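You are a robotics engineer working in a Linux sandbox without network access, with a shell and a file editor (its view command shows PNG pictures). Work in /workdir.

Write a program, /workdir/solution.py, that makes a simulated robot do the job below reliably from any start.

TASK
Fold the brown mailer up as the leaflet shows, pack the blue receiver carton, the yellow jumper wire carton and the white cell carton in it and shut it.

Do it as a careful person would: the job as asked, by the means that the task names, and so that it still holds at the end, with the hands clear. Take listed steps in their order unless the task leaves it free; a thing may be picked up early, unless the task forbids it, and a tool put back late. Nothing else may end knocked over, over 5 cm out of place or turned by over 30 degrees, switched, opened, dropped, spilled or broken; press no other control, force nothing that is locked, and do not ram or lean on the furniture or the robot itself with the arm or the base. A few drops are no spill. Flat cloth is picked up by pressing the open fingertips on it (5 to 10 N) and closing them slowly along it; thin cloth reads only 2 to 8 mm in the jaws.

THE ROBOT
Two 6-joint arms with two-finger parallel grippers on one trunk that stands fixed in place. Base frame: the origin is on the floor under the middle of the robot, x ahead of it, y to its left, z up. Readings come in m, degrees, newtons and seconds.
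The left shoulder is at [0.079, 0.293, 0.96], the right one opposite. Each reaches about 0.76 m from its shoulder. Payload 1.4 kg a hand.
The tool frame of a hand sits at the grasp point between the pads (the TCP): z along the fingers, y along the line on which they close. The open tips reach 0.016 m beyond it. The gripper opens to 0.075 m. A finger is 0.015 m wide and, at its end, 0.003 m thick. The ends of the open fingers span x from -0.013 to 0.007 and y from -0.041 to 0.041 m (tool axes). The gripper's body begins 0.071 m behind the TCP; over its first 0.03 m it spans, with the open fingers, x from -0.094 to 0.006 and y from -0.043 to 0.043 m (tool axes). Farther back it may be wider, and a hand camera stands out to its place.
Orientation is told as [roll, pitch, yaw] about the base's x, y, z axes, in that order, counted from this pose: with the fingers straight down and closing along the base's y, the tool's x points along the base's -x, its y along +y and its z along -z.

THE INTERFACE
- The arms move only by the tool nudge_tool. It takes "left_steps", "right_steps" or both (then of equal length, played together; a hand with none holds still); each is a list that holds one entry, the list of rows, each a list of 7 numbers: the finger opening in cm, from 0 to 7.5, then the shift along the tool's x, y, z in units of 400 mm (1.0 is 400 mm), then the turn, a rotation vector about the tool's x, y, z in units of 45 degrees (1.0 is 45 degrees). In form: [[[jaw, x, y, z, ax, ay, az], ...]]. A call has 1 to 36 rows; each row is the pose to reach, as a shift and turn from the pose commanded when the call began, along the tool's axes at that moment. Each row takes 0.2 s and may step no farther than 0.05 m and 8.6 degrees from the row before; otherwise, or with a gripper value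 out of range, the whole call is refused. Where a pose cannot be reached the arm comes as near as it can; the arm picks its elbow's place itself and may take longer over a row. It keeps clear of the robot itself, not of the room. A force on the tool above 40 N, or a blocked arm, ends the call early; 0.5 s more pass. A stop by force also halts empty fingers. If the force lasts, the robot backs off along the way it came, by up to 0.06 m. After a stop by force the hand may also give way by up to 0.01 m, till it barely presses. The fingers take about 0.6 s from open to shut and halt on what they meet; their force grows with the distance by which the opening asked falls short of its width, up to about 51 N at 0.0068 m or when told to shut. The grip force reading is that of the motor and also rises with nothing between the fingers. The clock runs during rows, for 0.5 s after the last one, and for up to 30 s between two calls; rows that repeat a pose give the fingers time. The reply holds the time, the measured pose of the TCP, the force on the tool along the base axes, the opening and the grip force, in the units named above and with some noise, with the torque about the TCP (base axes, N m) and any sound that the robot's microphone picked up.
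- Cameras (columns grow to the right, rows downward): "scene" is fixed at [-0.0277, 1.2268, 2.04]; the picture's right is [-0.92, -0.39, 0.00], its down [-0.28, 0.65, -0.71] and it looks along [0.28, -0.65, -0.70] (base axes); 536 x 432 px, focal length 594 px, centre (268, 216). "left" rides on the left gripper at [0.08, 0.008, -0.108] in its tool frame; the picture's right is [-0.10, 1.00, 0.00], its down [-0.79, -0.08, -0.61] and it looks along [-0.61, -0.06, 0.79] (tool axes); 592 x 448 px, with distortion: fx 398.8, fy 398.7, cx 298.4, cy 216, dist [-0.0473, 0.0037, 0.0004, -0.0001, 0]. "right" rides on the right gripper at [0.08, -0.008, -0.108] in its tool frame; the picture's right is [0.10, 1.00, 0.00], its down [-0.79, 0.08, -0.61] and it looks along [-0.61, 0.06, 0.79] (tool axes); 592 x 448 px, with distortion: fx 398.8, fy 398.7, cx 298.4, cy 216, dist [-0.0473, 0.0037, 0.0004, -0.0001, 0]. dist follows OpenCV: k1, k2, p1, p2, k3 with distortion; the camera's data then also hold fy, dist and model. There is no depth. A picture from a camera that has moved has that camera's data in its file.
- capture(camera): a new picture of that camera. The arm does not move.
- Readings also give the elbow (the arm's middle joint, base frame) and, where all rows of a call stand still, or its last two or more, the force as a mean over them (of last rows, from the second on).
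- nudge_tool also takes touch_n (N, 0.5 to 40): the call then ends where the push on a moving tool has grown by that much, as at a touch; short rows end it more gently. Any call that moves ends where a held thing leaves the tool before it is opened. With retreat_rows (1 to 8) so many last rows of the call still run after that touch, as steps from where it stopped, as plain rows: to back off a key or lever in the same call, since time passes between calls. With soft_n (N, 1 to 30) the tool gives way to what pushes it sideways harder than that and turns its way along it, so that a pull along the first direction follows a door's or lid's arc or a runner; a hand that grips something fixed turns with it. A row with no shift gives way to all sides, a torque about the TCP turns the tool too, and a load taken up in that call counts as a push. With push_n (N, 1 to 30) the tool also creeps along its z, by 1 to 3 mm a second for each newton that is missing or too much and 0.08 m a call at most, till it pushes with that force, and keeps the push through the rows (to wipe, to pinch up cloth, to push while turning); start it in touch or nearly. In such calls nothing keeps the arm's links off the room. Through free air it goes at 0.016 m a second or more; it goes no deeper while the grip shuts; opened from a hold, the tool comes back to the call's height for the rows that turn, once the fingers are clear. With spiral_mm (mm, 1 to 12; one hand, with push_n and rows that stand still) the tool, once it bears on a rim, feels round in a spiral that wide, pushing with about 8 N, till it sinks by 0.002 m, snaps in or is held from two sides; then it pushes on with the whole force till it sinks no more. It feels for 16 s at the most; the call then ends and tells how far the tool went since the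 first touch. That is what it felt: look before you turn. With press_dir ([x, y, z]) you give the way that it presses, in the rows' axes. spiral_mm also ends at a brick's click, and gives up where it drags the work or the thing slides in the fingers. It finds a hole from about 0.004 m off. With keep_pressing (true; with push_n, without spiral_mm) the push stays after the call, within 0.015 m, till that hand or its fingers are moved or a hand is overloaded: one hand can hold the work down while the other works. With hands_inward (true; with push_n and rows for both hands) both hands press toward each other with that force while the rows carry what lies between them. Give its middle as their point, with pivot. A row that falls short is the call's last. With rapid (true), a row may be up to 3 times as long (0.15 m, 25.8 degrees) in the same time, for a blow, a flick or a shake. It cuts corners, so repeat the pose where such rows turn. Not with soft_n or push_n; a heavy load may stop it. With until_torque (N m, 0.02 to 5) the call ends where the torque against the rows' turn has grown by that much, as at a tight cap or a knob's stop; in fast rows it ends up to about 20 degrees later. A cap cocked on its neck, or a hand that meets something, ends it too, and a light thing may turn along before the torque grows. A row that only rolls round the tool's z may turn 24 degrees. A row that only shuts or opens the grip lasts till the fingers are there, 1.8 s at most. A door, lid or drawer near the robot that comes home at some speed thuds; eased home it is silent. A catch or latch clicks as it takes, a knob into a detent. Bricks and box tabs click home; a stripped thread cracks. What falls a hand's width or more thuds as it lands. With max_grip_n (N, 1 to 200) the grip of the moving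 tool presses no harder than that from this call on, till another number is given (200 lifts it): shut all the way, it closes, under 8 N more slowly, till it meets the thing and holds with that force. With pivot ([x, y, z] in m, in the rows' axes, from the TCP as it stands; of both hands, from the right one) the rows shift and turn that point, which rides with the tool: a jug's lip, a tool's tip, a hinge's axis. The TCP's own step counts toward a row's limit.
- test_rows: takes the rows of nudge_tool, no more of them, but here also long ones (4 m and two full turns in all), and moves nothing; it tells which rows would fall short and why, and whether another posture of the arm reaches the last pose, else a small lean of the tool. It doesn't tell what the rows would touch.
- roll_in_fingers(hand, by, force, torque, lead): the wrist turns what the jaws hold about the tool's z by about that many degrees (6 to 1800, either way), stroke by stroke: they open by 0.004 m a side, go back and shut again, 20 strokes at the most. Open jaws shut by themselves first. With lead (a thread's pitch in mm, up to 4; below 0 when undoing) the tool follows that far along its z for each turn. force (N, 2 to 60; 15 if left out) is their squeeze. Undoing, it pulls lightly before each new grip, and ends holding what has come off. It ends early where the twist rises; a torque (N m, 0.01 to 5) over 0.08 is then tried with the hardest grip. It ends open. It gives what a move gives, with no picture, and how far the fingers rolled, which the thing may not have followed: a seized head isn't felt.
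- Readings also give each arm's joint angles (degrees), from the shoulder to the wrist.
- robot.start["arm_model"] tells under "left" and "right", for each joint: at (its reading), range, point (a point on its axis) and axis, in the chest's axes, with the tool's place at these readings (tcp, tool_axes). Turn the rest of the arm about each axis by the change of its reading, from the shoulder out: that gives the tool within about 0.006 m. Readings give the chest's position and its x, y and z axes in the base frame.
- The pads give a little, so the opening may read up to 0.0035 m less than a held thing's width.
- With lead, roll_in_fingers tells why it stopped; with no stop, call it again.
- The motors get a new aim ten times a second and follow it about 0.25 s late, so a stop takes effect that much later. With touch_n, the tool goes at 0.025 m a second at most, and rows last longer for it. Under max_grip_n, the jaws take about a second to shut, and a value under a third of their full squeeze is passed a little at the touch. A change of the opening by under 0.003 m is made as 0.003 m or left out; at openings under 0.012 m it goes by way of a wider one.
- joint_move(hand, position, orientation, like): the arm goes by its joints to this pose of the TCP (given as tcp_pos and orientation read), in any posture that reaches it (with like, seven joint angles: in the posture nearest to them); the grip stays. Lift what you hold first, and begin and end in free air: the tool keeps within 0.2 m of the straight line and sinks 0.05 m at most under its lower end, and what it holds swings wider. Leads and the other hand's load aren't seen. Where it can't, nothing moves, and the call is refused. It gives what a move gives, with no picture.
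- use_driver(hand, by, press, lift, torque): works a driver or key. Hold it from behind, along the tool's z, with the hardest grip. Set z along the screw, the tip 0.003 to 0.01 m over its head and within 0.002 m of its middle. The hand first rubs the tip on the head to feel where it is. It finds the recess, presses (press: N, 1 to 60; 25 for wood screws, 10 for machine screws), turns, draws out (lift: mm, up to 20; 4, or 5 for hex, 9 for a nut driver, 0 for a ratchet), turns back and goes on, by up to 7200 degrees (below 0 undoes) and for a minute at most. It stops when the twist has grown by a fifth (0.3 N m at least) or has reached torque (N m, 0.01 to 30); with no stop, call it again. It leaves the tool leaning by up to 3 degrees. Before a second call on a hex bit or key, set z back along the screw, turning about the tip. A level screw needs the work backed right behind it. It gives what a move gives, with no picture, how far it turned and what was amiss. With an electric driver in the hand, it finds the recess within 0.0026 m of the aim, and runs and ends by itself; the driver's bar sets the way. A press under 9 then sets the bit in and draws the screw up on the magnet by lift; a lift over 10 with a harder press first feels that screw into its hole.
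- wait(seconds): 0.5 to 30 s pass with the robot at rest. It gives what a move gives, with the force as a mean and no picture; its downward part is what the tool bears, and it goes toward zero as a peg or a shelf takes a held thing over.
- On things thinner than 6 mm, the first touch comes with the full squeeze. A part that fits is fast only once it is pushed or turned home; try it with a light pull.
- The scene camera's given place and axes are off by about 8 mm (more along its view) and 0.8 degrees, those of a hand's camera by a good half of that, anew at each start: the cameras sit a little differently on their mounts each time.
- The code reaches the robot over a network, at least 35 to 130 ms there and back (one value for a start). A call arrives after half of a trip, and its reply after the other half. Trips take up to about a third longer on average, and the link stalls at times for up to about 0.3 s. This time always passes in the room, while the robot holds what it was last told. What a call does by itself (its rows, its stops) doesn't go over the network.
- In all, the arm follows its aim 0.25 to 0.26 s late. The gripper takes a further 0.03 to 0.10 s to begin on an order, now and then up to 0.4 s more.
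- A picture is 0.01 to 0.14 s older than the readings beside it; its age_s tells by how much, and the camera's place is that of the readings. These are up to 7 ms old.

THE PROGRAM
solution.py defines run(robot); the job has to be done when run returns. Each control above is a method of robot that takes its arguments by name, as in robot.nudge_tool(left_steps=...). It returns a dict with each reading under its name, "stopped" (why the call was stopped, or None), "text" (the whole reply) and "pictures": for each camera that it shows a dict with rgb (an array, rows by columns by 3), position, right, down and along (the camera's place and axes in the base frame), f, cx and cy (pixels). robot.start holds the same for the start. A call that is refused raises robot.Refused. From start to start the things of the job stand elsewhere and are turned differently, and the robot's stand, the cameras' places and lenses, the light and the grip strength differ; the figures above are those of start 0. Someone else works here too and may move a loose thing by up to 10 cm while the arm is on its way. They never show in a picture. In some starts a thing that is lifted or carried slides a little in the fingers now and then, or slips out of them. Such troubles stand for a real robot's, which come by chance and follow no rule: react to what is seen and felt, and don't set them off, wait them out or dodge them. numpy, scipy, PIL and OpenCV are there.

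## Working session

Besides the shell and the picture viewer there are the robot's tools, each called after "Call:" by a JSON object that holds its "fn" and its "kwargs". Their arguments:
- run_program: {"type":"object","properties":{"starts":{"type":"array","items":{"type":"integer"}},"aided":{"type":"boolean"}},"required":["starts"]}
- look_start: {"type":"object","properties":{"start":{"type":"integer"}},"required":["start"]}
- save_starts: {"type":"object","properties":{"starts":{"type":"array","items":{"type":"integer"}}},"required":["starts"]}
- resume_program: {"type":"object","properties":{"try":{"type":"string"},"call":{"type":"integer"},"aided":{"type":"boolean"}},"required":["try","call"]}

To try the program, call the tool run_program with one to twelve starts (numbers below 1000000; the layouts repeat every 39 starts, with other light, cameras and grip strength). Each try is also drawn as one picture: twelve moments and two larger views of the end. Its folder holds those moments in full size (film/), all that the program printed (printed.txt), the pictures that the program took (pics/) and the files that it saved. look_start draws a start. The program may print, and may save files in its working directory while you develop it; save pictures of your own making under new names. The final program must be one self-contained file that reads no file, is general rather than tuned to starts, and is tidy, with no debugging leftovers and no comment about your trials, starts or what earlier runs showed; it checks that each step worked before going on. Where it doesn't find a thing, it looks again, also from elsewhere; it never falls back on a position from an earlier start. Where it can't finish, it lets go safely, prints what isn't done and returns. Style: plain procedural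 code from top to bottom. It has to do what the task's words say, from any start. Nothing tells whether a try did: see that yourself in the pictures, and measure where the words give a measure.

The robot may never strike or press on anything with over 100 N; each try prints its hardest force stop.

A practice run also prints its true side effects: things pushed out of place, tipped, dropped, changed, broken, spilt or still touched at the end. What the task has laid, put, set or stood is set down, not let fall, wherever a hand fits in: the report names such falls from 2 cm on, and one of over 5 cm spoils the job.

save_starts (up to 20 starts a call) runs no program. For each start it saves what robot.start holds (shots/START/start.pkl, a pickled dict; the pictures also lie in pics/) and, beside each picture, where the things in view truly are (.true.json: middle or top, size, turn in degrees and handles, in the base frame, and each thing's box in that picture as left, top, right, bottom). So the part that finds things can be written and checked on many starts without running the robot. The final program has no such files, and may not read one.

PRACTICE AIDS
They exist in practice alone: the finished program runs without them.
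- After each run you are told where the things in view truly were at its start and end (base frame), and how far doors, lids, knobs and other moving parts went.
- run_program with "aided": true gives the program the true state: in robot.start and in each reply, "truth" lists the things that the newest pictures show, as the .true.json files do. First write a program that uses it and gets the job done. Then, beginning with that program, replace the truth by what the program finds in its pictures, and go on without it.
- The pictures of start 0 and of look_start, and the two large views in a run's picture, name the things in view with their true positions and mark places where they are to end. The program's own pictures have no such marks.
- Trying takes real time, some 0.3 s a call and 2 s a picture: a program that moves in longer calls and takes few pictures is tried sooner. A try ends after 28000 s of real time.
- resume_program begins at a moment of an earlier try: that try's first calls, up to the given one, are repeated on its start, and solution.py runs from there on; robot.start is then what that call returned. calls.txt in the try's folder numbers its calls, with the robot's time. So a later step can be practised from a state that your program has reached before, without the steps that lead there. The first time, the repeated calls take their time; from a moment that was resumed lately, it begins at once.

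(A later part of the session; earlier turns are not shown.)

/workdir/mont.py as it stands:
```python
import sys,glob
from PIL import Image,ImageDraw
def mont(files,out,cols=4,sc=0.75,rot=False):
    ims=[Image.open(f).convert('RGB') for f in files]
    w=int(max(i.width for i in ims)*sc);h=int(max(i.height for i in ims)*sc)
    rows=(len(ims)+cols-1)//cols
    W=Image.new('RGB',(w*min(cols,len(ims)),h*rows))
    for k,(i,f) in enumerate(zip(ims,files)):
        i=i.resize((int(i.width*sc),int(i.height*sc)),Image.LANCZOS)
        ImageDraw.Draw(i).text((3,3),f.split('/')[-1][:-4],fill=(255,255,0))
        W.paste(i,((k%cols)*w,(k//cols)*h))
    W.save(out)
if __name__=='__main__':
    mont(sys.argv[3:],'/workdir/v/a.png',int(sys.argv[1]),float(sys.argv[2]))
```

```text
start 418: the program ran to its end; ended at 1777 s after 812 calls; force stops 0; side effects: none; picture: runs/137_start418/film.png
truly, at the start (base frame, m): brown mailer middle [0.477, 0.227, 0.741], turned 14.0 degrees; blue receiver carton middle [0.289, -0.175, 0.748], turned -139.0 degrees; brown mailer inside top [0.476, 0.231, 0.743], turned 14.0 degrees; yellow jumper wire carton middle [0.594, -0.069, 0.748], turned -173.0 degrees; white cell carton middle [0.529, -0.056, 0.749], turned -164.0 degrees; brown mailer left outer wall middle [0.358, 0.197, 0.741], turned to -0.0 degrees (shut 90.0, open 0.0); brown mailer left wall top middle [0.324, 0.189, 0.741], turned to 0.0 degrees (shut 90.0, open 0.0); brown mailer left front ear middle [0.389, 0.118, 0.741], turned to -0.0 degrees (shut 90.0, open 0.0); brown mailer left inner wall middle [0.291, 0.181, 0.741], turned to 0.0 degrees (shut 90.0, open 0.0); brown mailer left back ear middle [0.349, 0.282, 0.741], turned to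 0.0 degrees (shut 90.0, open 0.0); brown mailer front wall middle [0.498, 0.144, 0.741], turned to 0.0 degrees (shut 90.0, open 0.0); brown mailer back wall middle [0.457, 0.31, 0.741], turned to -0.0 degrees (shut 90.0, open 0.0); brown mailer left lid wing middle [0.337, 0.367, 0.741], turned to 0.0 degrees (shut 90.0, open 0.0); brown mailer lid middle [0.436, 0.391, 0.741], turned to -0.0 degrees (shut 90.0, open 0.0); steel parts dish middle [0.13, -0.62, 0.781], turned 180.0 degrees; brown mailer right front ear middle [0.605, 0.172, 0.741], turned to -0.0 degrees (shut 90.0, open 0.0)
truly, at the end (base frame, m): brown mailer middle [0.44, 0.153, 0.741], turned -89.0 degrees; brown mailer left wall top middle [0.438, 0.24, 0.804], turned to 91.5 degrees (shut 90.0, open 0.0); brown mailer left outer wall middle [0.438, 0.244, 0.773], turned to 89.6 degrees (shut 90.0, open 0.0); brown mailer left lid wing middle [0.439, 0.231, 0.779], turned to 92.3 degrees (shut 90.0, open 0.0); brown mailer front wall middle [0.385, 0.152, 0.773], turned to 89.4 degrees (shut 90.0, open 0.0); brown mailer tuck flap middle [0.388, 0.152, 0.772], turned to 88.1 degrees (shut 90.0, open 0.0); brown mailer lid middle [0.44, 0.153, 0.802], turned to 91.4 degrees (shut 90.0, open 0.0); wing nut middle [0.13, -0.602, 0.784], turned 180.0 degrees; steel parts dish middle [0.13, -0.62, 0.781], turned 180.0 degrees; brown mailer back wall middle [0.493, 0.154, 0.773], turned to 91.0 degrees (shut 90.0, open 0.0); brown mailer right wall top middle [0.441, 0.065, 0.805], turned to 87.3 degrees (shut 90.0, open 0.0); brown mailer right inner wall middle [0.441, 0.069, 0.774], turned to 92.1 degrees (shut 90.0, open 0.0); brown mailer right outer wall middle [0.441, 0.062, 0.773], turned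 to 89.6 degrees (shut 90.0, open 0.0); top left desk drawer middle [0.001, -0.406, 0.618], slid to 0.0 (shut 0.0, open 0.33)
truly, parts that move: brown mailer left outer wall turns from 90 (shut) to 0 (open) degrees: -0 at the start, -0 to 90.4 on the way, 89.6 at the end; brown mailer left wall top turns from 90 (shut) to 0 (open) degrees: 0 at the start, 0 to 99.4 on the way, 91.5 at the end; brown mailer left front ear turns from 90 (shut) to 0 (open) degrees: -0 at the start, -5 to 148.4 on the way, 89.5 at the end; brown mailer left inner wall turns from 90 (shut) to 0 (open) degrees: 0 at the start, 0 to 110.8 on the way, 87.9 at the end; brown mailer left back ear turns from 90 (shut) to 0 (open) degrees: 0 at the start, -28.8 to 152 on the way, 89.5 at the end; brown mailer front wall turns from 90 (shut) to 0 (open) degrees: 0 at the start, 0 to 137.3 on the way, 89.4 at the end; brown mailer back wall turns from 90 (shut) to 0 (open) degrees: -0 at the start, -0 to 147.3 on the way, 91 at the end; brown mailer left lid wing turns from 90 (shut) to 0 (open) degrees: 0 at the start, -3.3 to 154.1 on the way, 92.3 at the end
The mailer is folded, packed and shut.

start 419: the program ran to its end; ended at 1819 s after 845 calls; force stops 0; side effects: none; picture: runs/137_start419/film.png
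truly, at the start (base frame, m): brown mailer middle [0.444, 0.202, 0.741], turned 136.0 degrees; blue receiver carton middle [0.327, -0.177, 0.748], turned -70.0 degrees; brown mailer inside top [0.442, 0.199, 0.743], turned 136.0 degrees; yellow jumper wire carton middle [0.407, -0.099, 0.748], turned 5.0 degrees; white cell carton middle [0.527, -0.062, 0.749], turned -151.0 degrees; brown mailer right back ear middle [0.306, 0.218, 0.741], turned to 0.0 degrees (shut 90.0, open 0.0); brown mailer right outer wall middle [0.356, 0.287, 0.741], turned to -0.0 degrees (shut 90.0, open 0.0); brown mailer right wall top middle [0.33, 0.311, 0.741], turned to 0.0 degrees (shut 90.0, open 0.0); brown mailer back wall middle [0.385, 0.14, 0.741], turned to -0.0 degrees (shut 90.0, open 0.0); brown mailer right lid wing middle [0.253, 0.15, 0.741], turned to 0.0 degrees (shut 90.0, open 0.0); brown mailer right inner wall middle [0.306, 0.334, 0.741], turned to 0.0 degrees (shut 90.0, open 0.0); brown mailer lid middle [0.327, 0.079, 0.741], turned to -0.0 degrees (shut 90.0, open 0.0); brown mailer right front ear middle [0.422, 0.34, 0.741], turned to -0.0 degrees (shut 90.0, open 0.0); brown mailer front wall middle [0.503, 0.264, 0.741], turned to 0.0 degrees (shut 90.0, open 0.0); brown mailer left back ear middle [0.467, 0.064, 0.741], turned to 0.0 degrees (shut 90.0, open 0.0); brown mailer tuck flap middle [0.272, 0.021, 0.741], turned to -0.0 degrees (shut 90.0, open 0.0)
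truly, at the end (base frame, m): brown mailer middle [0.44, 0.151, 0.741], turned -89.0 degrees; brown mailer left wall top middle [0.438, 0.239, 0.805], turned to 85.1 degrees (shut 90.0, open 0.0); brown mailer left outer wall middle [0.438, 0.242, 0.773], turned to 89.6 degrees (shut 90.0, open 0.0); brown mailer left lid wing middle [0.439, 0.231, 0.779], turned to 89.1 degrees (shut 90.0, open 0.0); brown mailer left inner wall middle [0.438, 0.235, 0.774], turned to 94.2 degrees (shut 90.0, open 0.0); brown mailer front wall middle [0.386, 0.15, 0.773], turned to 89.4 degrees (shut 90.0, open 0.0); brown mailer tuck flap middle [0.389, 0.15, 0.772], turned to 88.1 degrees (shut 90.0, open 0.0); brown mailer lid middle [0.44, 0.151, 0.802], turned to 91.5 degrees (shut 90.0, open 0.0); brown mailer back wall middle [0.493, 0.152, 0.773], turned to 91.0 degrees (shut 90.0, open 0.0); brown mailer right wall top middle [0.442, 0.063, 0.805], turned to 80.9 degrees (shut 90.0, open 0.0); brown mailer right inner wall middle [0.442, 0.067, 0.775], turned to 98.4 degrees (shut 90.0, open 0.0); brown mailer right outer wall middle [0.442, 0.06, 0.773], turned to 89.6 degrees (shut 90.0, open 0.0); top left desk drawer middle [0.001, -0.406, 0.618], slid to 0.0 (shut 0.0, open 0.33)
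truly, parts that move: brown mailer right back ear turns from 90 (shut) to 0 (open) degrees: 0 at the start, -27.9 to 156.4 on the way, 89.6 at the end; brown mailer right outer wall turns from 90 (shut) to 0 (open) degrees: -0 at the start, -0.5 to 90.4 on the way, 89.6 at the end; brown mailer right wall top turns from 90 (shut) to 0 (open) degrees: 0 at the start, 0 to 95.5 on the way, 80.9 at the end; brown mailer back wall turns from 90 (shut) to 0 (open) degrees: -0 at the start, -0 to 147 on the way, 91 at the end; brown mailer right lid wing turns from 90 (shut) to 0 (open) degrees: 0 at the start, 0 to 152.9 on the way, 91.3 at the end; brown mailer right inner wall turns from 90 (shut) to 0 (open) degrees: 0 at the start, -0.1 to 110.8 on the way, 98.4 at the end; brown mailer lid turns from 90 (shut) to 0 (open) degrees: -0 at the start, -3.8 to 91.5 on the way, 91.5 at the end; brown mailer right front ear turns from 90 (shut) to 0 (open) degrees: -0 at the start, -7 to 152.2 on the way, 89.5 at the end
The mailer is folded, packed and shut.

start 420: the program ran to its end; ended at 1643 s after 748 calls; force stops 0; side effects: none; picture: runs/137_start420/film.png
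truly, at the start (base frame, m): brown mailer middle [0.408, 0.075, 0.741], turned 24.0 degrees; blue receiver carton middle [0.527, -0.198, 0.748], turned 123.0 degrees; brown mailer inside top [0.406, 0.079, 0.743], turned 24.0 degrees; yellow jumper wire carton middle [0.37, -0.195, 0.748], turned 71.0 degrees; white cell carton middle [0.524, -0.108, 0.749], turned -141.0 degrees; brown mailer left outer wall middle [0.296, 0.026, 0.741], turned to -0.0 degrees (shut 90.0, open 0.0); brown mailer left back ear middle [0.272, 0.107, 0.741], turned to 0.0 degrees (shut 90.0, open 0.0); brown mailer left wall top middle [0.264, 0.012, 0.741], turned to -0.0 degrees (shut 90.0, open 0.0); brown mailer left inner wall middle [0.233, -0.002, 0.741], turned to 0.0 degrees (shut 90.0, open 0.0); brown mailer left front ear middle [0.34, -0.047, 0.741], turned to -0.0 degrees (shut 90.0, open 0.0); brown mailer left lid wing middle [0.246, 0.189, 0.741], turned to 0.0 degrees (shut 90.0, open 0.0); brown mailer back wall middle [0.374, 0.154, 0.741], turned to -0.0 degrees (shut 90.0, open 0.0); brown mailer lid middle [0.34, 0.23, 0.741], turned to -0.0 degrees (shut 90.0, open 0.0); brown mailer front wall middle [0.442, -0.003, 0.741], turned to 0.0 degrees (shut 90.0, open 0.0); brown mailer tuck flap middle [0.307, 0.304, 0.741], turned to 0.0 degrees (shut 90.0, open 0.0); brown mailer right back ear middle [0.476, 0.197, 0.741], turned to 0.0 degrees (shut 90.0, open 0.0)
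truly, at the end (base frame, m): brown mailer middle [0.441, 0.15, 0.741], turned -89.0 degrees; brown mailer left wall top middle [0.44, 0.237, 0.804], turned to 90.8 degrees (shut 90.0, open 0.0); brown mailer left outer wall middle [0.44, 0.241, 0.773], turned to 89.6 degrees (shut 90.0, open 0.0); brown mailer left lid wing middle [0.441, 0.228, 0.779], turned to 91.9 degrees (shut 90.0, open 0.0); brown mailer front wall middle [0.386, 0.149, 0.773], turned to 89.4 degrees (shut 90.0, open 0.0); brown mailer tuck flap middle [0.39, 0.149, 0.772], turned to 88.1 degrees (shut 90.0, open 0.0); brown mailer lid middle [0.441, 0.15, 0.802], turned to 91.4 degrees (shut 90.0, open 0.0); brown mailer back wall middle [0.494, 0.15, 0.773], turned to 91.0 degrees (shut 90.0, open 0.0); brown mailer right wall top middle [0.442, 0.062, 0.805], turned to 80.1 degrees (shut 90.0, open 0.0); brown mailer right inner wall middle [0.442, 0.066, 0.775], turned to 99.1 degrees (shut 90.0, open 0.0); brown mailer right outer wall middle [0.442, 0.059, 0.773], turned to 89.7 degrees (shut 90.0, open 0.0); orange t-shirt middle [0.485, 0.65, 0.742], its own corners (two of the hem, then the upper outer ends) [[0.242, 0.8, 0.742], [0.265, 0.468, 0.742], [0.617, 0.406, 0.743], [0.582, 0.91, 0.743]], the middle of its top edge [0.687, 0.664, 0.742], 100% lying open
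truly, parts that move: brown mailer left outer wall turns from 90 (shut) to 0 (open) degrees: -0 at the start, -0 to 90.4 on the way, 89.6 at the end; brown mailer left back ear turns from 90 (shut) to 0 (open) degrees: 0 at the start, -29.2 to 150.7 on the way, 89.5 at the end; brown mailer left wall top turns from 90 (shut) to 0 (open) degrees: -0 at the start, -0 to 99.1 on the way, 90.8 at the end; brown mailer left inner wall turns from 90 (shut) to 0 (open) degrees: 0 at the start, 0 to 109.5 on the way, 88.6 at the end; brown mailer left front ear turns from 90 (shut) to 0 (open) degrees: -0 at the start, -9.1 to 148.4 on the way, 89.5 at the end; brown mailer left lid wing turns from 90 (shut) to 0 (open) degrees: 0 at the start, -0.2 to 153.5 on the way, 91.9 at the end; brown mailer back wall turns from 90 (shut) to 0 (open) degrees: -0 at the start, -0.1 to 147.4 on the way, 91 at the end; brown mailer lid turns from 90 (shut) to 0 (open) degrees: -0 at the start, -3.9 to 91.5 on the way, 91.4 at the end
The mailer is folded, packed and shut.

start 421: the program ran to its end; ended at 444 s after 249 calls; force stops 0; side effects: none; picture: runs/137_start421/film.png
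truly, at the start (base frame, m): brown mailer middle [0.426, 0.21, 0.741], turned 35.0 degrees; blue receiver carton middle [0.318, -0.034, 0.748], turned 93.0 degrees; brown mailer inside top [0.424, 0.214, 0.743], turned 35.0 degrees; yellow jumper wire carton middle [0.399, -0.125, 0.748], turned -51.0 degrees; white cell carton middle [0.486, -0.119, 0.749], turned 3.0 degrees; brown mailer left back ear middle [0.287, 0.215, 0.741], turned to 0.0 degrees (shut 90.0, open 0.0); brown mailer left outer wall middle [0.326, 0.14, 0.741], turned to -0.0 degrees (shut 90.0, open 0.0); brown mailer back wall middle [0.376, 0.28, 0.741], turned to -0.0 degrees (shut 90.0, open 0.0); brown mailer left wall top middle [0.298, 0.119, 0.741], turned to 0.0 degrees (shut 90.0, open 0.0); brown mailer left inner wall middle [0.27, 0.1, 0.741], turned to 0.0 degrees (shut 90.0, open 0.0); brown mailer left front ear middle [0.384, 0.077, 0.741], turned to -0.0 degrees (shut 90.0, open 0.0); brown mailer left lid wing middle [0.244, 0.289, 0.741], turned to 0.0 degrees (shut 90.0, open 0.0); brown mailer front wall middle [0.475, 0.141, 0.741], turned to 0.0 degrees (shut 90.0, open 0.0); brown mailer lid middle [0.328, 0.349, 0.741], turned to -0.0 degrees (shut 90.0, open 0.0); brown mailer right back ear middle [0.468, 0.343, 0.741], turned to 0.0 degrees (shut 90.0, open 0.0); brown mailer right outer wall middle [0.526, 0.281, 0.741], turned to -0.0 degrees (shut 90.0, open 0.0)
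truly, at the end (base frame, m): brown mailer middle [0.416, 0.163, 0.742], turned 16.0 degrees; blue receiver carton middle [0.323, -0.146, 0.748], turned 77.0 degrees; brown mailer inside top [0.415, 0.167, 0.743], turned 16.0 degrees; yellow jumper wire carton middle [0.437, -0.147, 0.748], turned -51.0 degrees; white cell carton middle [0.533, -0.145, 0.749], turned 2.0 degrees; brown mailer left lid wing middle [0.272, 0.299, 0.742], turned to 0.1 degrees (shut 90.0, open 0.0); brown mailer tuck flap middle [0.349, 0.404, 0.742], turned to 0.2 degrees (shut 90.0, open 0.0); brown mailer lid middle [0.371, 0.327, 0.741], turned to 0.0 degrees (shut 90.0, open 0.0); brown mailer left back ear middle [0.287, 0.215, 0.742], turned to 0.0 degrees (shut 90.0, open 0.0); brown mailer back wall middle [0.393, 0.246, 0.742], turned to -0.0 degrees (shut 90.0, open 0.0); brown mailer right lid wing middle [0.47, 0.354, 0.741], turned to 0.0 degrees (shut 90.0, open 0.0); brown mailer left outer wall middle [0.298, 0.131, 0.742], turned to 0.0 degrees (shut 90.0, open 0.0); brown mailer left wall top middle [0.265, 0.121, 0.742], turned to -0.0 degrees (shut 90.0, open 0.0); brown mailer left inner wall middle [0.232, 0.112, 0.742], turned to -0.0 degrees (shut 90.0, open 0.0); brown mailer right back ear middle [0.501, 0.274, 0.742], turned to 0.1 degrees (shut 90.0, open 0.0); brown mailer left front ear middle [0.332, 0.053, 0.741], turned to -0.0 degrees (shut 90.0, open 0.0)
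truly, parts that move: brown mailer left back ear turns from 90 (shut) to 0 (open) degrees: 0 at the start, 0 to 0 on the way, 0 at the end; brown mailer left outer wall turns from 90 (shut) to 0 (open) degrees: -0 at the start, -0 to -0 on the way, 0 at the end; brown mailer back wall turns from 90 (shut) to 0 (open) degrees: -0 at the start, -0 to -0 on the way, -0 at the end; brown mailer left wall top turns from 90 (shut) to 0 (open) degrees: 0 at the start, 0 to 0 on the way, -0 at the end; brown mailer left inner wall turns from 90 (shut) to 0 (open) degrees: 0 at the start, 0 to 0 on the way, -0 at the end; brown mailer left front ear turns from 90 (shut) to 0 (open) degrees: -0 at the start, -0.1 to -0 on the way, -0 at the end; brown mailer left lid wing turns from 90 (shut) to 0 (open) degrees: 0 at the start, 0 to 0.1 on the way, 0.1 at the end; brown mailer front wall turns from 90 (shut) to 0 (open) degrees: 0 at the start, 0 to 0 on the way, 0 at the end
Stopped: the blank can't be slid to the work place. Not done: slide the blank to the work place; raise the back and front walls; fold the right side; fold the left side; pack the cartons; fold the lid's wings and tuck; shut the lid; park the hands.

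start 422: the program ran to its end; ended at 1706 s after 780 calls; force stops 0; side effects: none; picture: runs/137_start422/film.png
truly, at the start (base frame, m): brown mailer middle [0.347, 0.192, 0.741], turned -117.0 degrees; blue receiver carton middle [0.376, -0.145, 0.748], turned 114.0 degrees; brown mailer inside top [0.35, 0.19, 0.743], turned -117.0 degrees; yellow jumper wire carton middle [0.53, -0.135, 0.748], turned 46.0 degrees; white cell carton middle [0.593, -0.053, 0.749], turned 124.0 degrees; brown mailer right outer wall middle [0.291, 0.082, 0.741], turned to -0.0 degrees (shut 90.0, open 0.0); brown mailer right front ear middle [0.221, 0.13, 0.741], turned to -0.0 degrees (shut 90.0, open 0.0); brown mailer right wall top middle [0.276, 0.051, 0.741], turned to 0.0 degrees (shut 90.0, open 0.0); brown mailer right back ear middle [0.371, 0.054, 0.741], turned to 0.0 degrees (shut 90.0, open 0.0); brown mailer front wall middle [0.271, 0.23, 0.741], turned to 0.0 degrees (shut 90.0, open 0.0); brown mailer back wall middle [0.423, 0.153, 0.741], turned to -0.0 degrees (shut 90.0, open 0.0); brown mailer right inner wall middle [0.26, 0.021, 0.741], turned to 0.0 degrees (shut 90.0, open 0.0); brown mailer right lid wing middle [0.452, 0.023, 0.741], turned to 0.0 degrees (shut 90.0, open 0.0); brown mailer lid middle [0.498, 0.115, 0.741], turned to -0.0 degrees (shut 90.0, open 0.0); brown mailer left outer wall middle [0.402, 0.301, 0.741], turned to -0.0 degrees (shut 90.0, open 0.0); brown mailer left front ear middle [0.322, 0.329, 0.741], turned to -0.0 degrees (shut 90.0, open 0.0)
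truly, at the end (base frame, m): brown mailer middle [0.439, 0.151, 0.741], turned -86.0 degrees; brown mailer left wall top middle [0.433, 0.239, 0.804], turned to 90.6 degrees (shut 90.0, open 0.0); brown mailer left outer wall middle [0.433, 0.242, 0.773], turned to 89.6 degrees (shut 90.0, open 0.0); brown mailer left lid wing middle [0.435, 0.231, 0.779], turned to 89.0 degrees (shut 90.0, open 0.0); brown mailer front wall middle [0.385, 0.148, 0.773], turned to 89.4 degrees (shut 90.0, open 0.0); brown mailer tuck flap middle [0.388, 0.148, 0.772], turned to 88.1 degrees (shut 90.0, open 0.0); brown mailer lid middle [0.439, 0.151, 0.802], turned to 91.5 degrees (shut 90.0, open 0.0); brown mailer back wall middle [0.492, 0.154, 0.773], turned to 91.0 degrees (shut 90.0, open 0.0); brown mailer right wall top middle [0.444, 0.064, 0.805], turned to 80.4 degrees (shut 90.0, open 0.0); brown mailer right inner wall middle [0.444, 0.067, 0.775], turned to 98.9 degrees (shut 90.0, open 0.0); brown mailer right outer wall middle [0.445, 0.06, 0.773], turned to 89.6 degrees (shut 90.0, open 0.0)
truly, parts that move: brown mailer right outer wall turns from 90 (shut) to 0 (open) degrees: -0 at the start, -0 to 90.4 on the way, 89.6 at the end; brown mailer right front ear turns from 90 (shut) to 0 (open) degrees: -0 at the start, -1 to 150.7 on the way, 89.5 at the end; brown mailer right wall top turns from 90 (shut) to 0 (open) degrees: 0 at the start, 0 to 98.6 on the way, 80.4 at the end; brown mailer right back ear turns from 90 (shut) to 0 (open) degrees: 0 at the start, -29.8 to 153.8 on the way, 90 at the end; brown mailer front wall turns from 90 (shut) to 0 (open) degrees: 0 at the start, 0 to 138.4 on the way, 89.4 at the end; brown mailer back wall turns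 from 90 (shut) to 0 (open) degrees: -0 at the start, -0 to 147.5 on the way, 91 at the end; brown mailer right inner wall turns from 90 (shut) to 0 (open) degrees: 0 at the start, -0.1 to 110.3 on the way, 98.9 at the end; brown mailer right lid wing turns from 90 (shut) to 0 (open) degrees: 0 at the start, 0 to 151.5 on the way, 90.3 at the end
The mailer is folded, packed and shut.

start 423: the program ran to its end; ended at 1631 s after 716 calls; force stops 0; side effects: none; picture: runs/137_start423/film.png
truly, at the start (base frame, m): brown mailer middle [0.386, 0.097, 0.741], turned -27.0 degrees; blue receiver carton middle [0.316, -0.149, 0.748], turned -125.0 degrees; brown mailer inside top [0.388, 0.1, 0.743], turned -27.0 degrees; yellow jumper wire carton middle [0.471, -0.127, 0.748], turned 8.0 degrees; white cell carton middle [0.63, -0.096, 0.749], turned -13.0 degrees; brown mailer left outer wall middle [0.277, 0.153, 0.741], turned to -0.0 degrees (shut 90.0, open 0.0); brown mailer left front ear middle [0.249, 0.073, 0.741], turned to -0.0 degrees (shut 90.0, open 0.0); brown mailer left wall top middle [0.246, 0.169, 0.741], turned to -0.0 degrees (shut 90.0, open 0.0); brown mailer front wall middle [0.347, 0.021, 0.741], turned to 0.0 degrees (shut 90.0, open 0.0); brown mailer left back ear middle [0.326, 0.222, 0.741], turned to 0.0 degrees (shut 90.0, open 0.0); brown mailer left inner wall middle [0.216, 0.185, 0.741], turned to -0.0 degrees (shut 90.0, open 0.0); brown mailer back wall middle [0.425, 0.173, 0.741], turned to -0.0 degrees (shut 90.0, open 0.0); brown mailer left lid wing middle [0.373, 0.295, 0.741], turned to 0.0 degrees (shut 90.0, open 0.0); brown mailer lid middle [0.464, 0.247, 0.741], turned to -0.0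 degrees (shut 90.0, open 0.0); brown mailer right outer wall middle [0.495, 0.04, 0.741], turned to -0.0 degrees (shut 90.0, open 0.0); brown mailer right front ear middle [0.446, -0.029, 0.741], turned to -0.0 degrees (shut 90.0, open 0.0)
truly, at the end (base frame, m): brown mailer middle [0.433, 0.152, 0.741], turned -86.0 degrees; brown mailer left wall top middle [0.426, 0.239, 0.805], turned to 86.4 degrees (shut 90.0, open 0.0); brown mailer left outer wall middle [0.426, 0.243, 0.773], turned to 89.6 degrees (shut 90.0, open 0.0); brown mailer left inner wall middle [0.426, 0.235, 0.774], turned to 93.0 degrees (shut 90.0, open 0.0); brown mailer left lid wing middle [0.428, 0.23, 0.779], turned to 93.4 degrees (shut 90.0, open 0.0); brown mailer front wall middle [0.378, 0.148, 0.773], turned to 89.4 degrees (shut 90.0, open 0.0); brown mailer tuck flap middle [0.381, 0.148, 0.772], turned to 88.2 degrees (shut 90.0, open 0.0); brown mailer lid middle [0.433, 0.152, 0.802], turned to 91.4 degrees (shut 90.0, open 0.0); brown mailer back wall middle [0.486, 0.156, 0.773], turned to 91.0 degrees (shut 90.0, open 0.0); brown mailer right wall top middle [0.439, 0.064, 0.805], turned to 80.4 degrees (shut 90.0, open 0.0); brown mailer right inner wall middle [0.439, 0.068, 0.775], turned to 98.8 degrees (shut 90.0, open 0.0); brown mailer right outer wall middle [0.439, 0.061, 0.773], turned to 89.6 degrees (shut 90.0, open 0.0); top left desk drawer middle [0.001, -0.406, 0.618], slid to 0.0 (shut 0.0, open 0.33)
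truly, parts that move: brown mailer left outer wall turns from 90 (shut) to 0 (open) degrees: -0 at the start, -0 to 90.4 on the way, 89.6 at the end; brown mailer left front ear turns from 90 (shut) to 0 (open) degrees: -0 at the start, -6.6 to 146.2 on the way, 89.5 at the end; brown mailer left wall top turns from 90 (shut) to 0 (open) degrees: -0 at the start, -0 to 99.5 on the way, 86.4 at the end; brown mailer front wall turns from 90 (shut) to 0 (open) degrees: 0 at the start, 0 to 138.1 on the way, 89.4 at the end; brown mailer left back ear turns from 90 (shut) to 0 (open) degrees: 0 at the start, -27.9 to 153 on the way, 89.5 at the end; brown mailer left inner wall turns from 90 (shut) to 0 (open) degrees: -0 at the start, -0 to 105.9 on the way, 93 at the end; brown mailer back wall turns from 90 (shut) to 0 (open) degrees: -0 at the start, -0 to 147 on the way, 91 at the end; brown mailer left lid wing turns from 90 (shut) to 0 (open) degrees: 0 at the start, -1.3 to 156.1 on the way, 93.4 at the end
The mailer is folded, packed and shut.

start 424: the program ran to its end; ended at 1844 s after 850 calls; force stops 0; side effects: none; picture: runs/137_start424/film.png
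truly, at the start (base frame, m): brown mailer middle [0.46, 0.268, 0.741], turned -42.0 degrees; blue receiver carton middle [0.493, -0.103, 0.748], turned -109.0 degrees; brown mailer inside top [0.463, 0.271, 0.743], turned -42.0 degrees; yellow jumper wire carton middle [0.509, 0.05, 0.748], turned -167.0 degrees; white cell carton middle [0.297, -0.104, 0.749], turned 77.0 degrees; brown mailer left front ear middle [0.321, 0.28, 0.741], turned to -0.0 degrees (shut 90.0, open 0.0); brown mailer front wall middle [0.403, 0.204, 0.741], turned to 0.0 degrees (shut 90.0, open 0.0); brown mailer left outer wall middle [0.369, 0.35, 0.741], turned to -0.0 degrees (shut 90.0, open 0.0); brown mailer left wall top middle [0.344, 0.373, 0.741], turned to 0.0 degrees (shut 90.0, open 0.0); brown mailer left inner wall middle [0.318, 0.396, 0.741], turned to 0.0 degrees (shut 90.0, open 0.0); steel parts dish middle [0.13, -0.62, 0.781], turned 180.0 degrees; brown mailer left back ear middle [0.434, 0.405, 0.741], turned to 0.0 degrees (shut 90.0, open 0.0); brown mailer right front ear middle [0.487, 0.131, 0.741], turned to -0.0 degrees (shut 90.0, open 0.0); brown mailer back wall middle [0.518, 0.331, 0.741], turned to -0.0 degrees (shut 90.0, open 0.0); brown mailer right outer wall middle [0.551, 0.185, 0.741], turned to -0.0 degrees (shut 90.0, open 0.0); brown mailer right wall top middle [0.577, 0.162, 0.741], turned to 0.0 degrees (shut 90.0, open 0.0)
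truly, at the end (base frame, m): brown mailer middle [0.432, 0.158, 0.741], turned -87.0 degrees; brown mailer left wall top middle [0.427, 0.245, 0.805], turned to 86.8 degrees (shut 90.0, open 0.0); brown mailer left outer wall middle [0.427, 0.249, 0.773], turned to 89.6 degrees (shut 90.0, open 0.0); brown mailer left inner wall middle [0.427, 0.242, 0.774], turned to 92.6 degrees (shut 90.0, open 0.0); brown mailer left lid wing middle [0.429, 0.236, 0.779], turned to 93.3 degrees (shut 90.0, open 0.0); brown mailer front wall middle [0.378, 0.154, 0.773], turned to 89.4 degrees (shut 90.0, open 0.0); brown mailer tuck flap middle [0.381, 0.155, 0.772], turned to 88.2 degrees (shut 90.0, open 0.0); brown mailer lid middle [0.433, 0.158, 0.802], turned to 91.4 degrees (shut 90.0, open 0.0); wing nut middle [0.13, -0.602, 0.784], turned 180.0 degrees; steel parts dish middle [0.13, -0.62, 0.781], turned 180.0 degrees; brown mailer back wall middle [0.486, 0.161, 0.773], turned to 91.0 degrees (shut 90.0, open 0.0); brown mailer right wall top middle [0.438, 0.07, 0.805], turned to 80.4 degrees (shut 90.0, open 0.0); brown mailer right inner wall middle [0.437, 0.074, 0.775], turned to 98.9 degrees (shut 90.0, open 0.0); brown mailer right outer wall middle [0.438, 0.067, 0.773], turned to 89.6 degrees (shut 90.0, open 0.0); top left desk drawer middle [0.001, -0.406, 0.618], slid to 0.0 (shut 0.0, open 0.33)
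truly, parts that move: brown mailer left front ear turns from 90 (shut) to 0 (open) degrees: -0 at the start, -2.7 to 148.7 on the way, 89.5 at the end; brown mailer front wall turns from 90 (shut) to 0 (open) degrees: 0 at the start, 0 to 135.9 on the way, 89.4 at the end; brown mailer left outer wall turns from 90 (shut) to 0 (open) degrees: -0 at the start, -0 to 90.4 on the way, 89.6 at the end; brown mailer left wall top turns from 90 (shut) to 0 (open) degrees: 0 at the start, -0.1 to 99.4 on the way, 86.8 at the end; brown mailer left inner wall turns from 90 (shut) to 0 (open) degrees: 0 at the start, 0 to 110.3 on the way, 92.6 at the end; brown mailer left back ear turns from 90 (shut) to 0 (open) degrees: 0 at the start, -29 to 150.2 on the way, 89.5 at the end; brown mailer right front ear turns from 90 (shut) to 0 (open) degrees: -0 at the start, -2.7 to 147.4 on the way, 89.5 at the end; brown mailer back wall turns from 90 (shut) to 0 (open) degrees: -0 at the start, -0 to 147.3 on the way, 91 at the end
The mailer is folded, packed and shut.

start 425: the program ran to its end; ended at 1752 s after 783 calls; force stops 0; side effects: none; picture: runs/137_start425/film.png
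truly, at the start (base frame, m): brown mailer middle [0.348, 0.152, 0.741], turned -116.0 degrees; blue receiver carton middle [0.457, -0.095, 0.748], turned 84.0 degrees; brown mailer inside top [0.352, 0.15, 0.743], turned -116.0 degrees; yellow jumper wire carton middle [0.317, -0.097, 0.748], turned 73.0 degrees; white cell carton middle [0.314, -0.166, 0.749], turned 109.0 degrees; brown mailer front wall middle [0.272, 0.189, 0.741], turned to 0.0 degrees (shut 90.0, open 0.0); brown mailer right front ear middle [0.224, 0.088, 0.741], turned to -0.0 degrees (shut 90.0, open 0.0); brown mailer right outer wall middle [0.295, 0.041, 0.741], turned to -0.0 degrees (shut 90.0, open 0.0); brown mailer back wall middle [0.425, 0.114, 0.741], turned to -0.0 degrees (shut 90.0, open 0.0); brown mailer right wall top middle [0.28, 0.01, 0.741], turned to 0.0 degrees (shut 90.0, open 0.0); brown mailer right back ear middle [0.375, 0.015, 0.741], turned to 0.0 degrees (shut 90.0, open 0.0); brown mailer left front ear middle [0.321, 0.288, 0.741], turned to -0.0 degrees (shut 90.0, open 0.0); brown mailer left outer wall middle [0.402, 0.262, 0.741], turned to -0.0 degrees (shut 90.0, open 0.0); brown mailer right inner wall middle [0.265, -0.021, 0.741], turned to 0.0 degrees (shut 90.0, open 0.0); brown mailer left back ear middle [0.472, 0.215, 0.741], turned to 0.0 degrees (shut 90.0, open 0.0); brown mailer left wall top middle [0.417, 0.293, 0.741], turned to 0.0 degrees (shut 90.0, open 0.0)
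truly, at the end (base frame, m): brown mailer middle [0.438, 0.15, 0.741], turned -87.0 degrees; brown mailer left wall top middle [0.433, 0.237, 0.805], turned to 88.7 degrees (shut 90.0, open 0.0); brown mailer left outer wall middle [0.433, 0.241, 0.773], turned to 89.6 degrees (shut 90.0, open 0.0); brown mailer left lid wing middle [0.435, 0.229, 0.779], turned to 90.7 degrees (shut 90.0, open 0.0); brown mailer front wall middle [0.383, 0.147, 0.773], turned to 89.4 degrees (shut 90.0, open 0.0); brown mailer tuck flap middle [0.386, 0.147, 0.772], turned to 88.2 degrees (shut 90.0, open 0.0); brown mailer lid middle [0.438, 0.15, 0.802], turned to 91.4 degrees (shut 90.0, open 0.0); brown mailer back wall middle [0.491, 0.152, 0.773], turned to 91.0 degrees (shut 90.0, open 0.0); brown mailer right wall top middle [0.442, 0.062, 0.805], turned to 80.2 degrees (shut 90.0, open 0.0); brown mailer right inner wall middle [0.442, 0.066, 0.775], turned to 99.0 degrees (shut 90.0, open 0.0); brown mailer right outer wall middle [0.442, 0.059, 0.773], turned to 89.7 degrees (shut 90.0, open 0.0)
truly, parts that move: brown mailer front wall turns from 90 (shut) to 0 (open) degrees: 0 at the start, 0 to 138.2 on the way, 89.4 at the end; brown mailer right front ear turns from 90 (shut) to 0 (open) degrees: -0 at the start, -6.8 to 151.2 on the way, 89.5 at the end; brown mailer right outer wall turns from 90 (shut) to 0 (open) degrees: -0 at the start, -0.2 to 90.4 on the way, 89.7 at the end; brown mailer back wall turns from 90 (shut) to 0 (open) degrees: -0 at the start, -0 to 148.4 on the way, 91 at the end; brown mailer right wall top turns from 90 (shut) to 0 (open) degrees: 0 at the start, 0 to 99.2 on the way, 80.2 at the end; brown mailer right back ear turns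 from 90 (shut) to 0 (open) degrees: 0 at the start, -34.3 to 161.7 on the way, 89.9 at the end; brown mailer left front ear turns from 90 (shut) to 0 (open) degrees: -0 at the start, -6.8 to 152.4 on the way, 89.5 at the end; brown mailer left outer wall turns from 90 (shut) to 0 (open) degrees: -0 at the start, -0 to 90.4 on the way, 89.6 at the end
The mailer is folded, packed and shut.

start 426: the program ran to its end; ended at 1635 s after 741 calls; force stops 0; side effects: none; picture: runs/137_start426/film.png
truly, at the start (base frame, m): brown mailer middle [0.432, 0.184, 0.741], turned -17.0 degrees; blue receiver carton middle [0.517, -0.032, 0.748], turned -130.0 degrees; brown mailer inside top [0.433, 0.188, 0.743], turned -17.0 degrees; yellow jumper wire carton middle [0.317, -0.008, 0.748], turned -25.0 degrees; white cell carton middle [0.384, -0.201, 0.749], turned 136.0 degrees; brown mailer left outer wall middle [0.315, 0.221, 0.741], turned to -0.0 degrees (shut 90.0, open 0.0); brown mailer left wall top middle [0.282, 0.231, 0.741], turned to 0.0 degrees (shut 90.0, open 0.0); brown mailer left back ear middle [0.351, 0.298, 0.741], turned to 0.0 degrees (shut 90.0, open 0.0); brown mailer left inner wall middle [0.249, 0.242, 0.741], turned to 0.0 degrees (shut 90.0, open 0.0); brown mailer left front ear middle [0.3, 0.137, 0.741], turned to -0.0 degrees (shut 90.0, open 0.0); brown mailer back wall middle [0.458, 0.266, 0.741], turned to -0.0 degrees (shut 90.0, open 0.0); brown mailer front wall middle [0.406, 0.103, 0.741], turned to 0.0 degrees (shut 90.0, open 0.0); brown mailer left lid wing middle [0.385, 0.377, 0.741], turned to 0.0 degrees (shut 90.0, open 0.0); brown mailer lid middle [0.483, 0.346, 0.741], turned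 to -0.0 degrees (shut 90.0, open 0.0); brown mailer right outer wall middle [0.549, 0.147, 0.741], turned to -0.0 degrees (shut 90.0, open 0.0); brown mailer right back ear middle [0.563, 0.231, 0.741], turned to 0.0 degrees (shut 90.0, open 0.0)
truly, at the end (base frame, m): brown mailer left wall top middle [0.436, 0.239, 0.805], turned to 89.1 degrees (shut 90.0, open 0.0); brown mailer left outer wall middle [0.436, 0.242, 0.773], turned to 89.6 degrees (shut 90.0, open 0.0); brown mailer left lid wing middle [0.437, 0.23, 0.779], turned to 91.5 degrees (shut 90.0, open 0.0); brown mailer front wall middle [0.385, 0.149, 0.773], turned to 89.4 degrees (shut 90.0, open 0.0); brown mailer tuck flap middle [0.388, 0.149, 0.772], turned to 88.2 degrees (shut 90.0, open 0.0); brown mailer lid middle [0.439, 0.151, 0.802], turned to 91.4 degrees (shut 90.0, open 0.0); brown mailer back wall middle [0.492, 0.153, 0.773], turned to 91.0 degrees (shut 90.0, open 0.0); brown mailer right wall top middle [0.442, 0.064, 0.805], turned to 80.5 degrees (shut 90.0, open 0.0); brown mailer right inner wall middle [0.442, 0.067, 0.775], turned to 98.7 degrees (shut 90.0, open 0.0); brown mailer right outer wall middle [0.442, 0.06, 0.773], turned to 89.6 degrees (shut 90.0, open 0.0); steel parts dish middle [0.08, -0.67, 0.781], turned 180.0 degrees
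truly, parts that move: brown mailer left outer wall turns from 90 (shut) to 0 (open) degrees: -0 at the start, -0 to 90.4 on the way, 89.6 at the end; brown mailer left wall top turns from 90 (shut) to 0 (open) degrees: 0 at the start, -0.1 to 99.4 on the way, 89.1 at the end; brown mailer left back ear turns from 90 (shut) to 0 (open) degrees: 0 at the start, -29.2 to 150.6 on the way, 89.5 at the end; brown mailer left inner wall turns from 90 (shut) to 0 (open) degrees: 0 at the start, 0 to 110.3 on the way, 90.3 at the end; brown mailer left front ear turns from 90 (shut) to 0 (open) degrees: -0 at the start, -4.8 to 149.6 on the way, 89.5 at the end; brown mailer back wall turns from 90 (shut) to 0 (open) degrees: -0 at the start, -0 to 147.4 on the way, 91 at the end; brown mailer front wall turns from 90 (shut) to 0 (open) degrees: 0 at the start, 0 to 137.2 on the way, 89.4 at the end; brown mailer left lid wing turns from 90 (shut) to 0 (open) degrees: 0 at the start, -1.8 to 154.3 on the way, 91.5 at the end
The mailer is folded, packed and shut.
```

View /workdir/runs/137_start421/film.png

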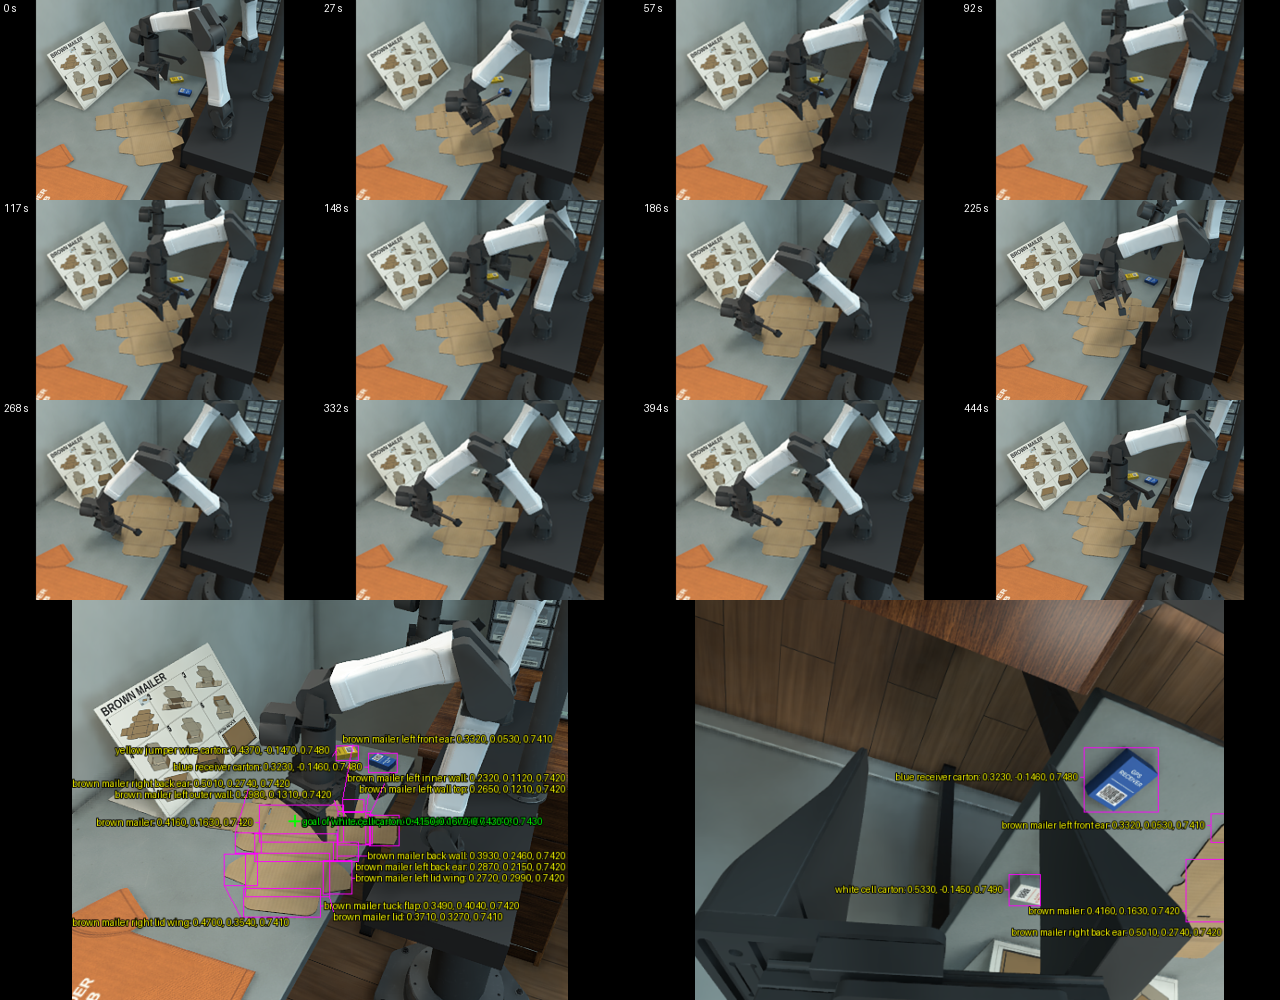

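```bash
cd /workdir; ls runs/137_start421/pics | grep png | tr '\n' ' '; sed -n 330,420p src/d_fold.py; cat src/c_calib.py
```

```text
000_left.png 000_right.png 000_scene.png 004_scene.png 005_left.png 006_right.png 009_left.png 013_left.png 016_left.png 020_left.png 023_left.png 027_right.png 031_right.png 034_right.png 036_right.png 039_right.png 042_scene.png 045_right.png 049_right.png 054_right.png 068_right.png 073_right.png 086_right.png 091_right.png 102_right.png 113_right.png 114_scene.png 134_right.png 135_scene.png 155_right.png 156_scene.png 176_right.png 177_scene.png 196_right.png 197_scene.png 216_right.png 217_scene.png 236_right.png 237_scene.png 256_right.png 257_scene.png 276_right.png 277_scene.png     def low(out, up):
        return hand_at(hand, bench, (0.04, out, up), 62, -10)

    bench = bench_of()
    travel(hand, low(0.15, 0.06), 0.0)
    travel_round("left", hand_at("left", bench, (0, 0.17, 0.27), 10, -20), 0.0)
    go("left", lid(96, 0.26), lid(96))
    go("left", *[lid(angle) for angle in np.linspace(96, 52, 10)], speed=0.08, rest=2)
    mark("tipped", "left")
    go(hand, low(0.13, 0.012), low(0.102, 0.005), rest=1)
    settle(hand)
    go("left", *[lid(angle) for angle in np.linspace(52, 100, 10)], speed=0.08, rest=2)
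    hold_down("left", bench, (-0.025, 0.012), 2, -26)
    swing(hand, [stage(angle) for angle in np.arange(15, 146, 10)], 4)
    mark("over", hand)
    ask("wait", seconds=25)
    go(hand, *[stage(angle)[0] for angle in np.linspace(140, 66, 8)], backed_off(stage(66)[0], 0.05), speed=0.06)
    world["angles"]["front"] = 83.0
    stand_by(hand)
    let_go("left", 0.11)
# ------------------------------------------------------------- calibration

def park_pose(hand):
    side = SIDE[hand]
    return tool((0.25, -0.36 * side, 0.93), yaw=15 * side)


def looking_pose(hand, target, distance, yaw, pitch, roll=0.0):
    """A pose from which the hand's camera has the target in the clear part of its picture."""
    camera = tool((0, 0, 0), yaw, pitch, roll) @ arms[hand]["mount"]
    sight = camera[:3, :3] @ unit([0, -0.2, 1])
    return tool(target - distance * sight - camera[:3, 3], yaw, pitch, roll)


def hand_corners(jaw=0.075):
    return np.vstack([GRIPPER_BODY, GRIPPER_CAMERA, *finger_corners(jaw)])


def survey(blank, count):
    """Pictures of the flat blank by each hand in turn, from postures that differ as much as they can."""
    views = []
    for hand in HANDS:
        middle = place(blank, BLANK_MIDDLE)
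        home = (arms[hand]["point"][0] - middle) * (1, 1, 0)
        target = middle + max(0.04, np.linalg.norm(home) - 0.62) * unit(home)
        poses = [looking_pose(hand, target, distance, bearing(hand, target) + yaw, pitch, roll) for distance in (0.27, 0.34)
                 for yaw in (-60, -30, 0, 30, 60) for pitch in (-25, -5, 15) for roll in (-25, 0, 25)]
        corners = [place(pose, hand_corners()) for pose in poses]
        poses = [pose for pose, (xs, ys, zs) in zip(poses, np.transpose(corners, (0, 2, 1))) if zs.min() > TABLE + 0.06
                 and 0.17 < xs.min() and xs.max() < 0.62 and (SIDE[hand] * ys).max() < 0.22 and fits(hand, pose)]
        postures = np.array([solve(hand, pose) for pose in poses])
        used = [view["q"] for view in world["views"] if view["name"] == hand]
        for _ in range(min(count, len(poses))):
            news = np.min([np.linalg.norm(postures - q, axis=1) for q in used or [arms[hand]["q"]]], axis=0)
            used.append(postures[news.argmax()])
            with suppress(Hindered):
                travel(hand, poses[news.argmax()], 0.075, rest=2)
                view = take(hand)
                if fit_camera(view, search_blank([view], blank)[0]):
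                    views.append(view)
        travel(hand, park_pose(hand))
    return views


def calibrate(views, blank):
    """Adds pictures of the blank at one place and fits that place, the joints' zero errors, the arms' stands and the
    cameras' mounts. An arm's stand is taken to make up for the zero errors under its shoulder. Tells whether all agrees."""
    def misses(values):
        backs, result = [np.linalg.inv(flat_frame(*row)) for row in values[30:].reshape(-1, 3)], []
        for hand, part in zip(HANDS, values[:30].reshape(2, 15)):
            mount, shift = nudged(camera_mount(hand), part[6:12]), part[12:] - arms[hand]["shift"]
            left_over = place(forward(hand, usual[hand] + part[:6]) - forward(hand, usual[hand]), -TIP) + part[12:]
            result += [part[:6] / (0.013, 0.013, 0.015, 0.035, 0.035, 0.035), part[6:9] / 0.006, part[9:12] / 0.003,
                       left_over / 0.0015, (project(own[hand][0], tip_marks, mount) - tips[hand]).ravel() / 0.5]
            for view in own[hand]:
                error = backs[view["blank"]] @ shifted(forward(hand, view["q"] + part[:6]), shift) @ mount @ view["sees"]
                result += [(place(error, middle) - middle) / 0.001, turn_of(error[:3, :3]) / 0.006]
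        return np.concatenate(result)

    if min(sum(view["name"] == hand for view in views) for hand in HANDS) < 2:
        return False
    views = world["views"] + [dict(view, blank=len(world["blanks"])) for view in views]
    blanks = world["blanks"] + [np.r_[blank[:2, 3], heading(blank)]]
    own = {hand: [view for view in views if view["name"] == hand] for hand in HANDS}
    usual = {hand: solve(hand, tool((0.34, -0.32 * SIDE[hand], 0.81))) for hand in HANDS}
    tips = {hand: fingertip_pixels(own[hand]) for hand in HANDS}
    tip_marks = np.array([(0.0047, side * (0.0375 + 0.0012), 0) for side in (-1, 1)])
    middle = np.array([0, 0.03, BOARD])
    fit = least_squares(misses, np.r_[np.zeros(30), np.ravel(blanks)], loss="soft_l1", f_scale=2.0, x_scale=0.01)
    log("calibrated", len(views), np.sqrt(np.mean(fit.fun ** 2)), np.abs(fit.fun).max(), fit.x[-3:])
    if np.abs(fit.fun).max() > 9:
        return False
    for hand, part in zip(HANDS, fit.x[:30].reshape(2, 15)):
        arm = arms[hand]
        log(hand, np.degrees(part[:6]), np.degrees(part[6:9]), part[9:] * 1000)
        arm.update(q=arm["q"] - arm["offset"] + part[:6], sent=shifted(arm["sent"], part[12:] - arm["shift"]))
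        arm.update(offset=part[:6], mount=nudged(camera_mount(hand), part[6:12]), shift=part[12:], calibrated=True)
        arm["goal"] = forward(hand, arm["q"])
    world.update(box=flat_frame(*fit.x[-3:]), views=views, blanks=blanks)
    scene = take("scene")
    if fit_camera(scene, search_blank([scene], world["box"])[0], (5, 3, 2)):
        world["scene"] = world["box"] @ np.linalg.inv(scene["sees"])
    found_box()
    return True


def find_mailer():
    """Finds the flat blank and calibrates both arms and all cameras on it."""
    for hand in HANDS:
        synchronise(hand)
    for ahead in (None, 0.4, 0.52, 0.32):
        move({hand: [park_pose(hand)] for hand in HANDS}, 0.2, 0.075, 2)
        views = [take(name) for name in ("scene", *HANDS)]
        for hand in HANDS if ahead else ():
            target = np.array([ahead, 0.1 - 0.06 * SIDE[hand], TABLE])
            travel(hand, looking_pose(hand, target, 0.36, bearing(hand, target), -5), rest=2)
            views.append(take(hand))
            travel(hand, park_pose(hand))
        blank, score = search_blank(views)
        log("search", score)
        if score > 0.25 and calibrate(survey(blank, 5), blank):
            return
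    raise Unfinished("the flat mailer isn't found")


def calibrate_again():
    for hand in HANDS:
        travel(hand, park_pose(hand))
    return calibrate(survey(world["box"], 4), world["box"])
```

```bash
cd /workdir && P=runs/137_start421/pics; python3 mont.py 3 1.0 $P/114_scene.png $P/135_scene.png $P/156_scene.png $P/134_right.png $P/155_right.png $P/276_right.png; ls runs/137_start421/film
```

```text
00_0s.png
01_27s.png
02_57s.png
03_92s.png
04_117s.png
05_148s.png
06_186s.png
07_225s.png
08_268s.png
09_332s.png
10_394s.png
11_444s.png
```

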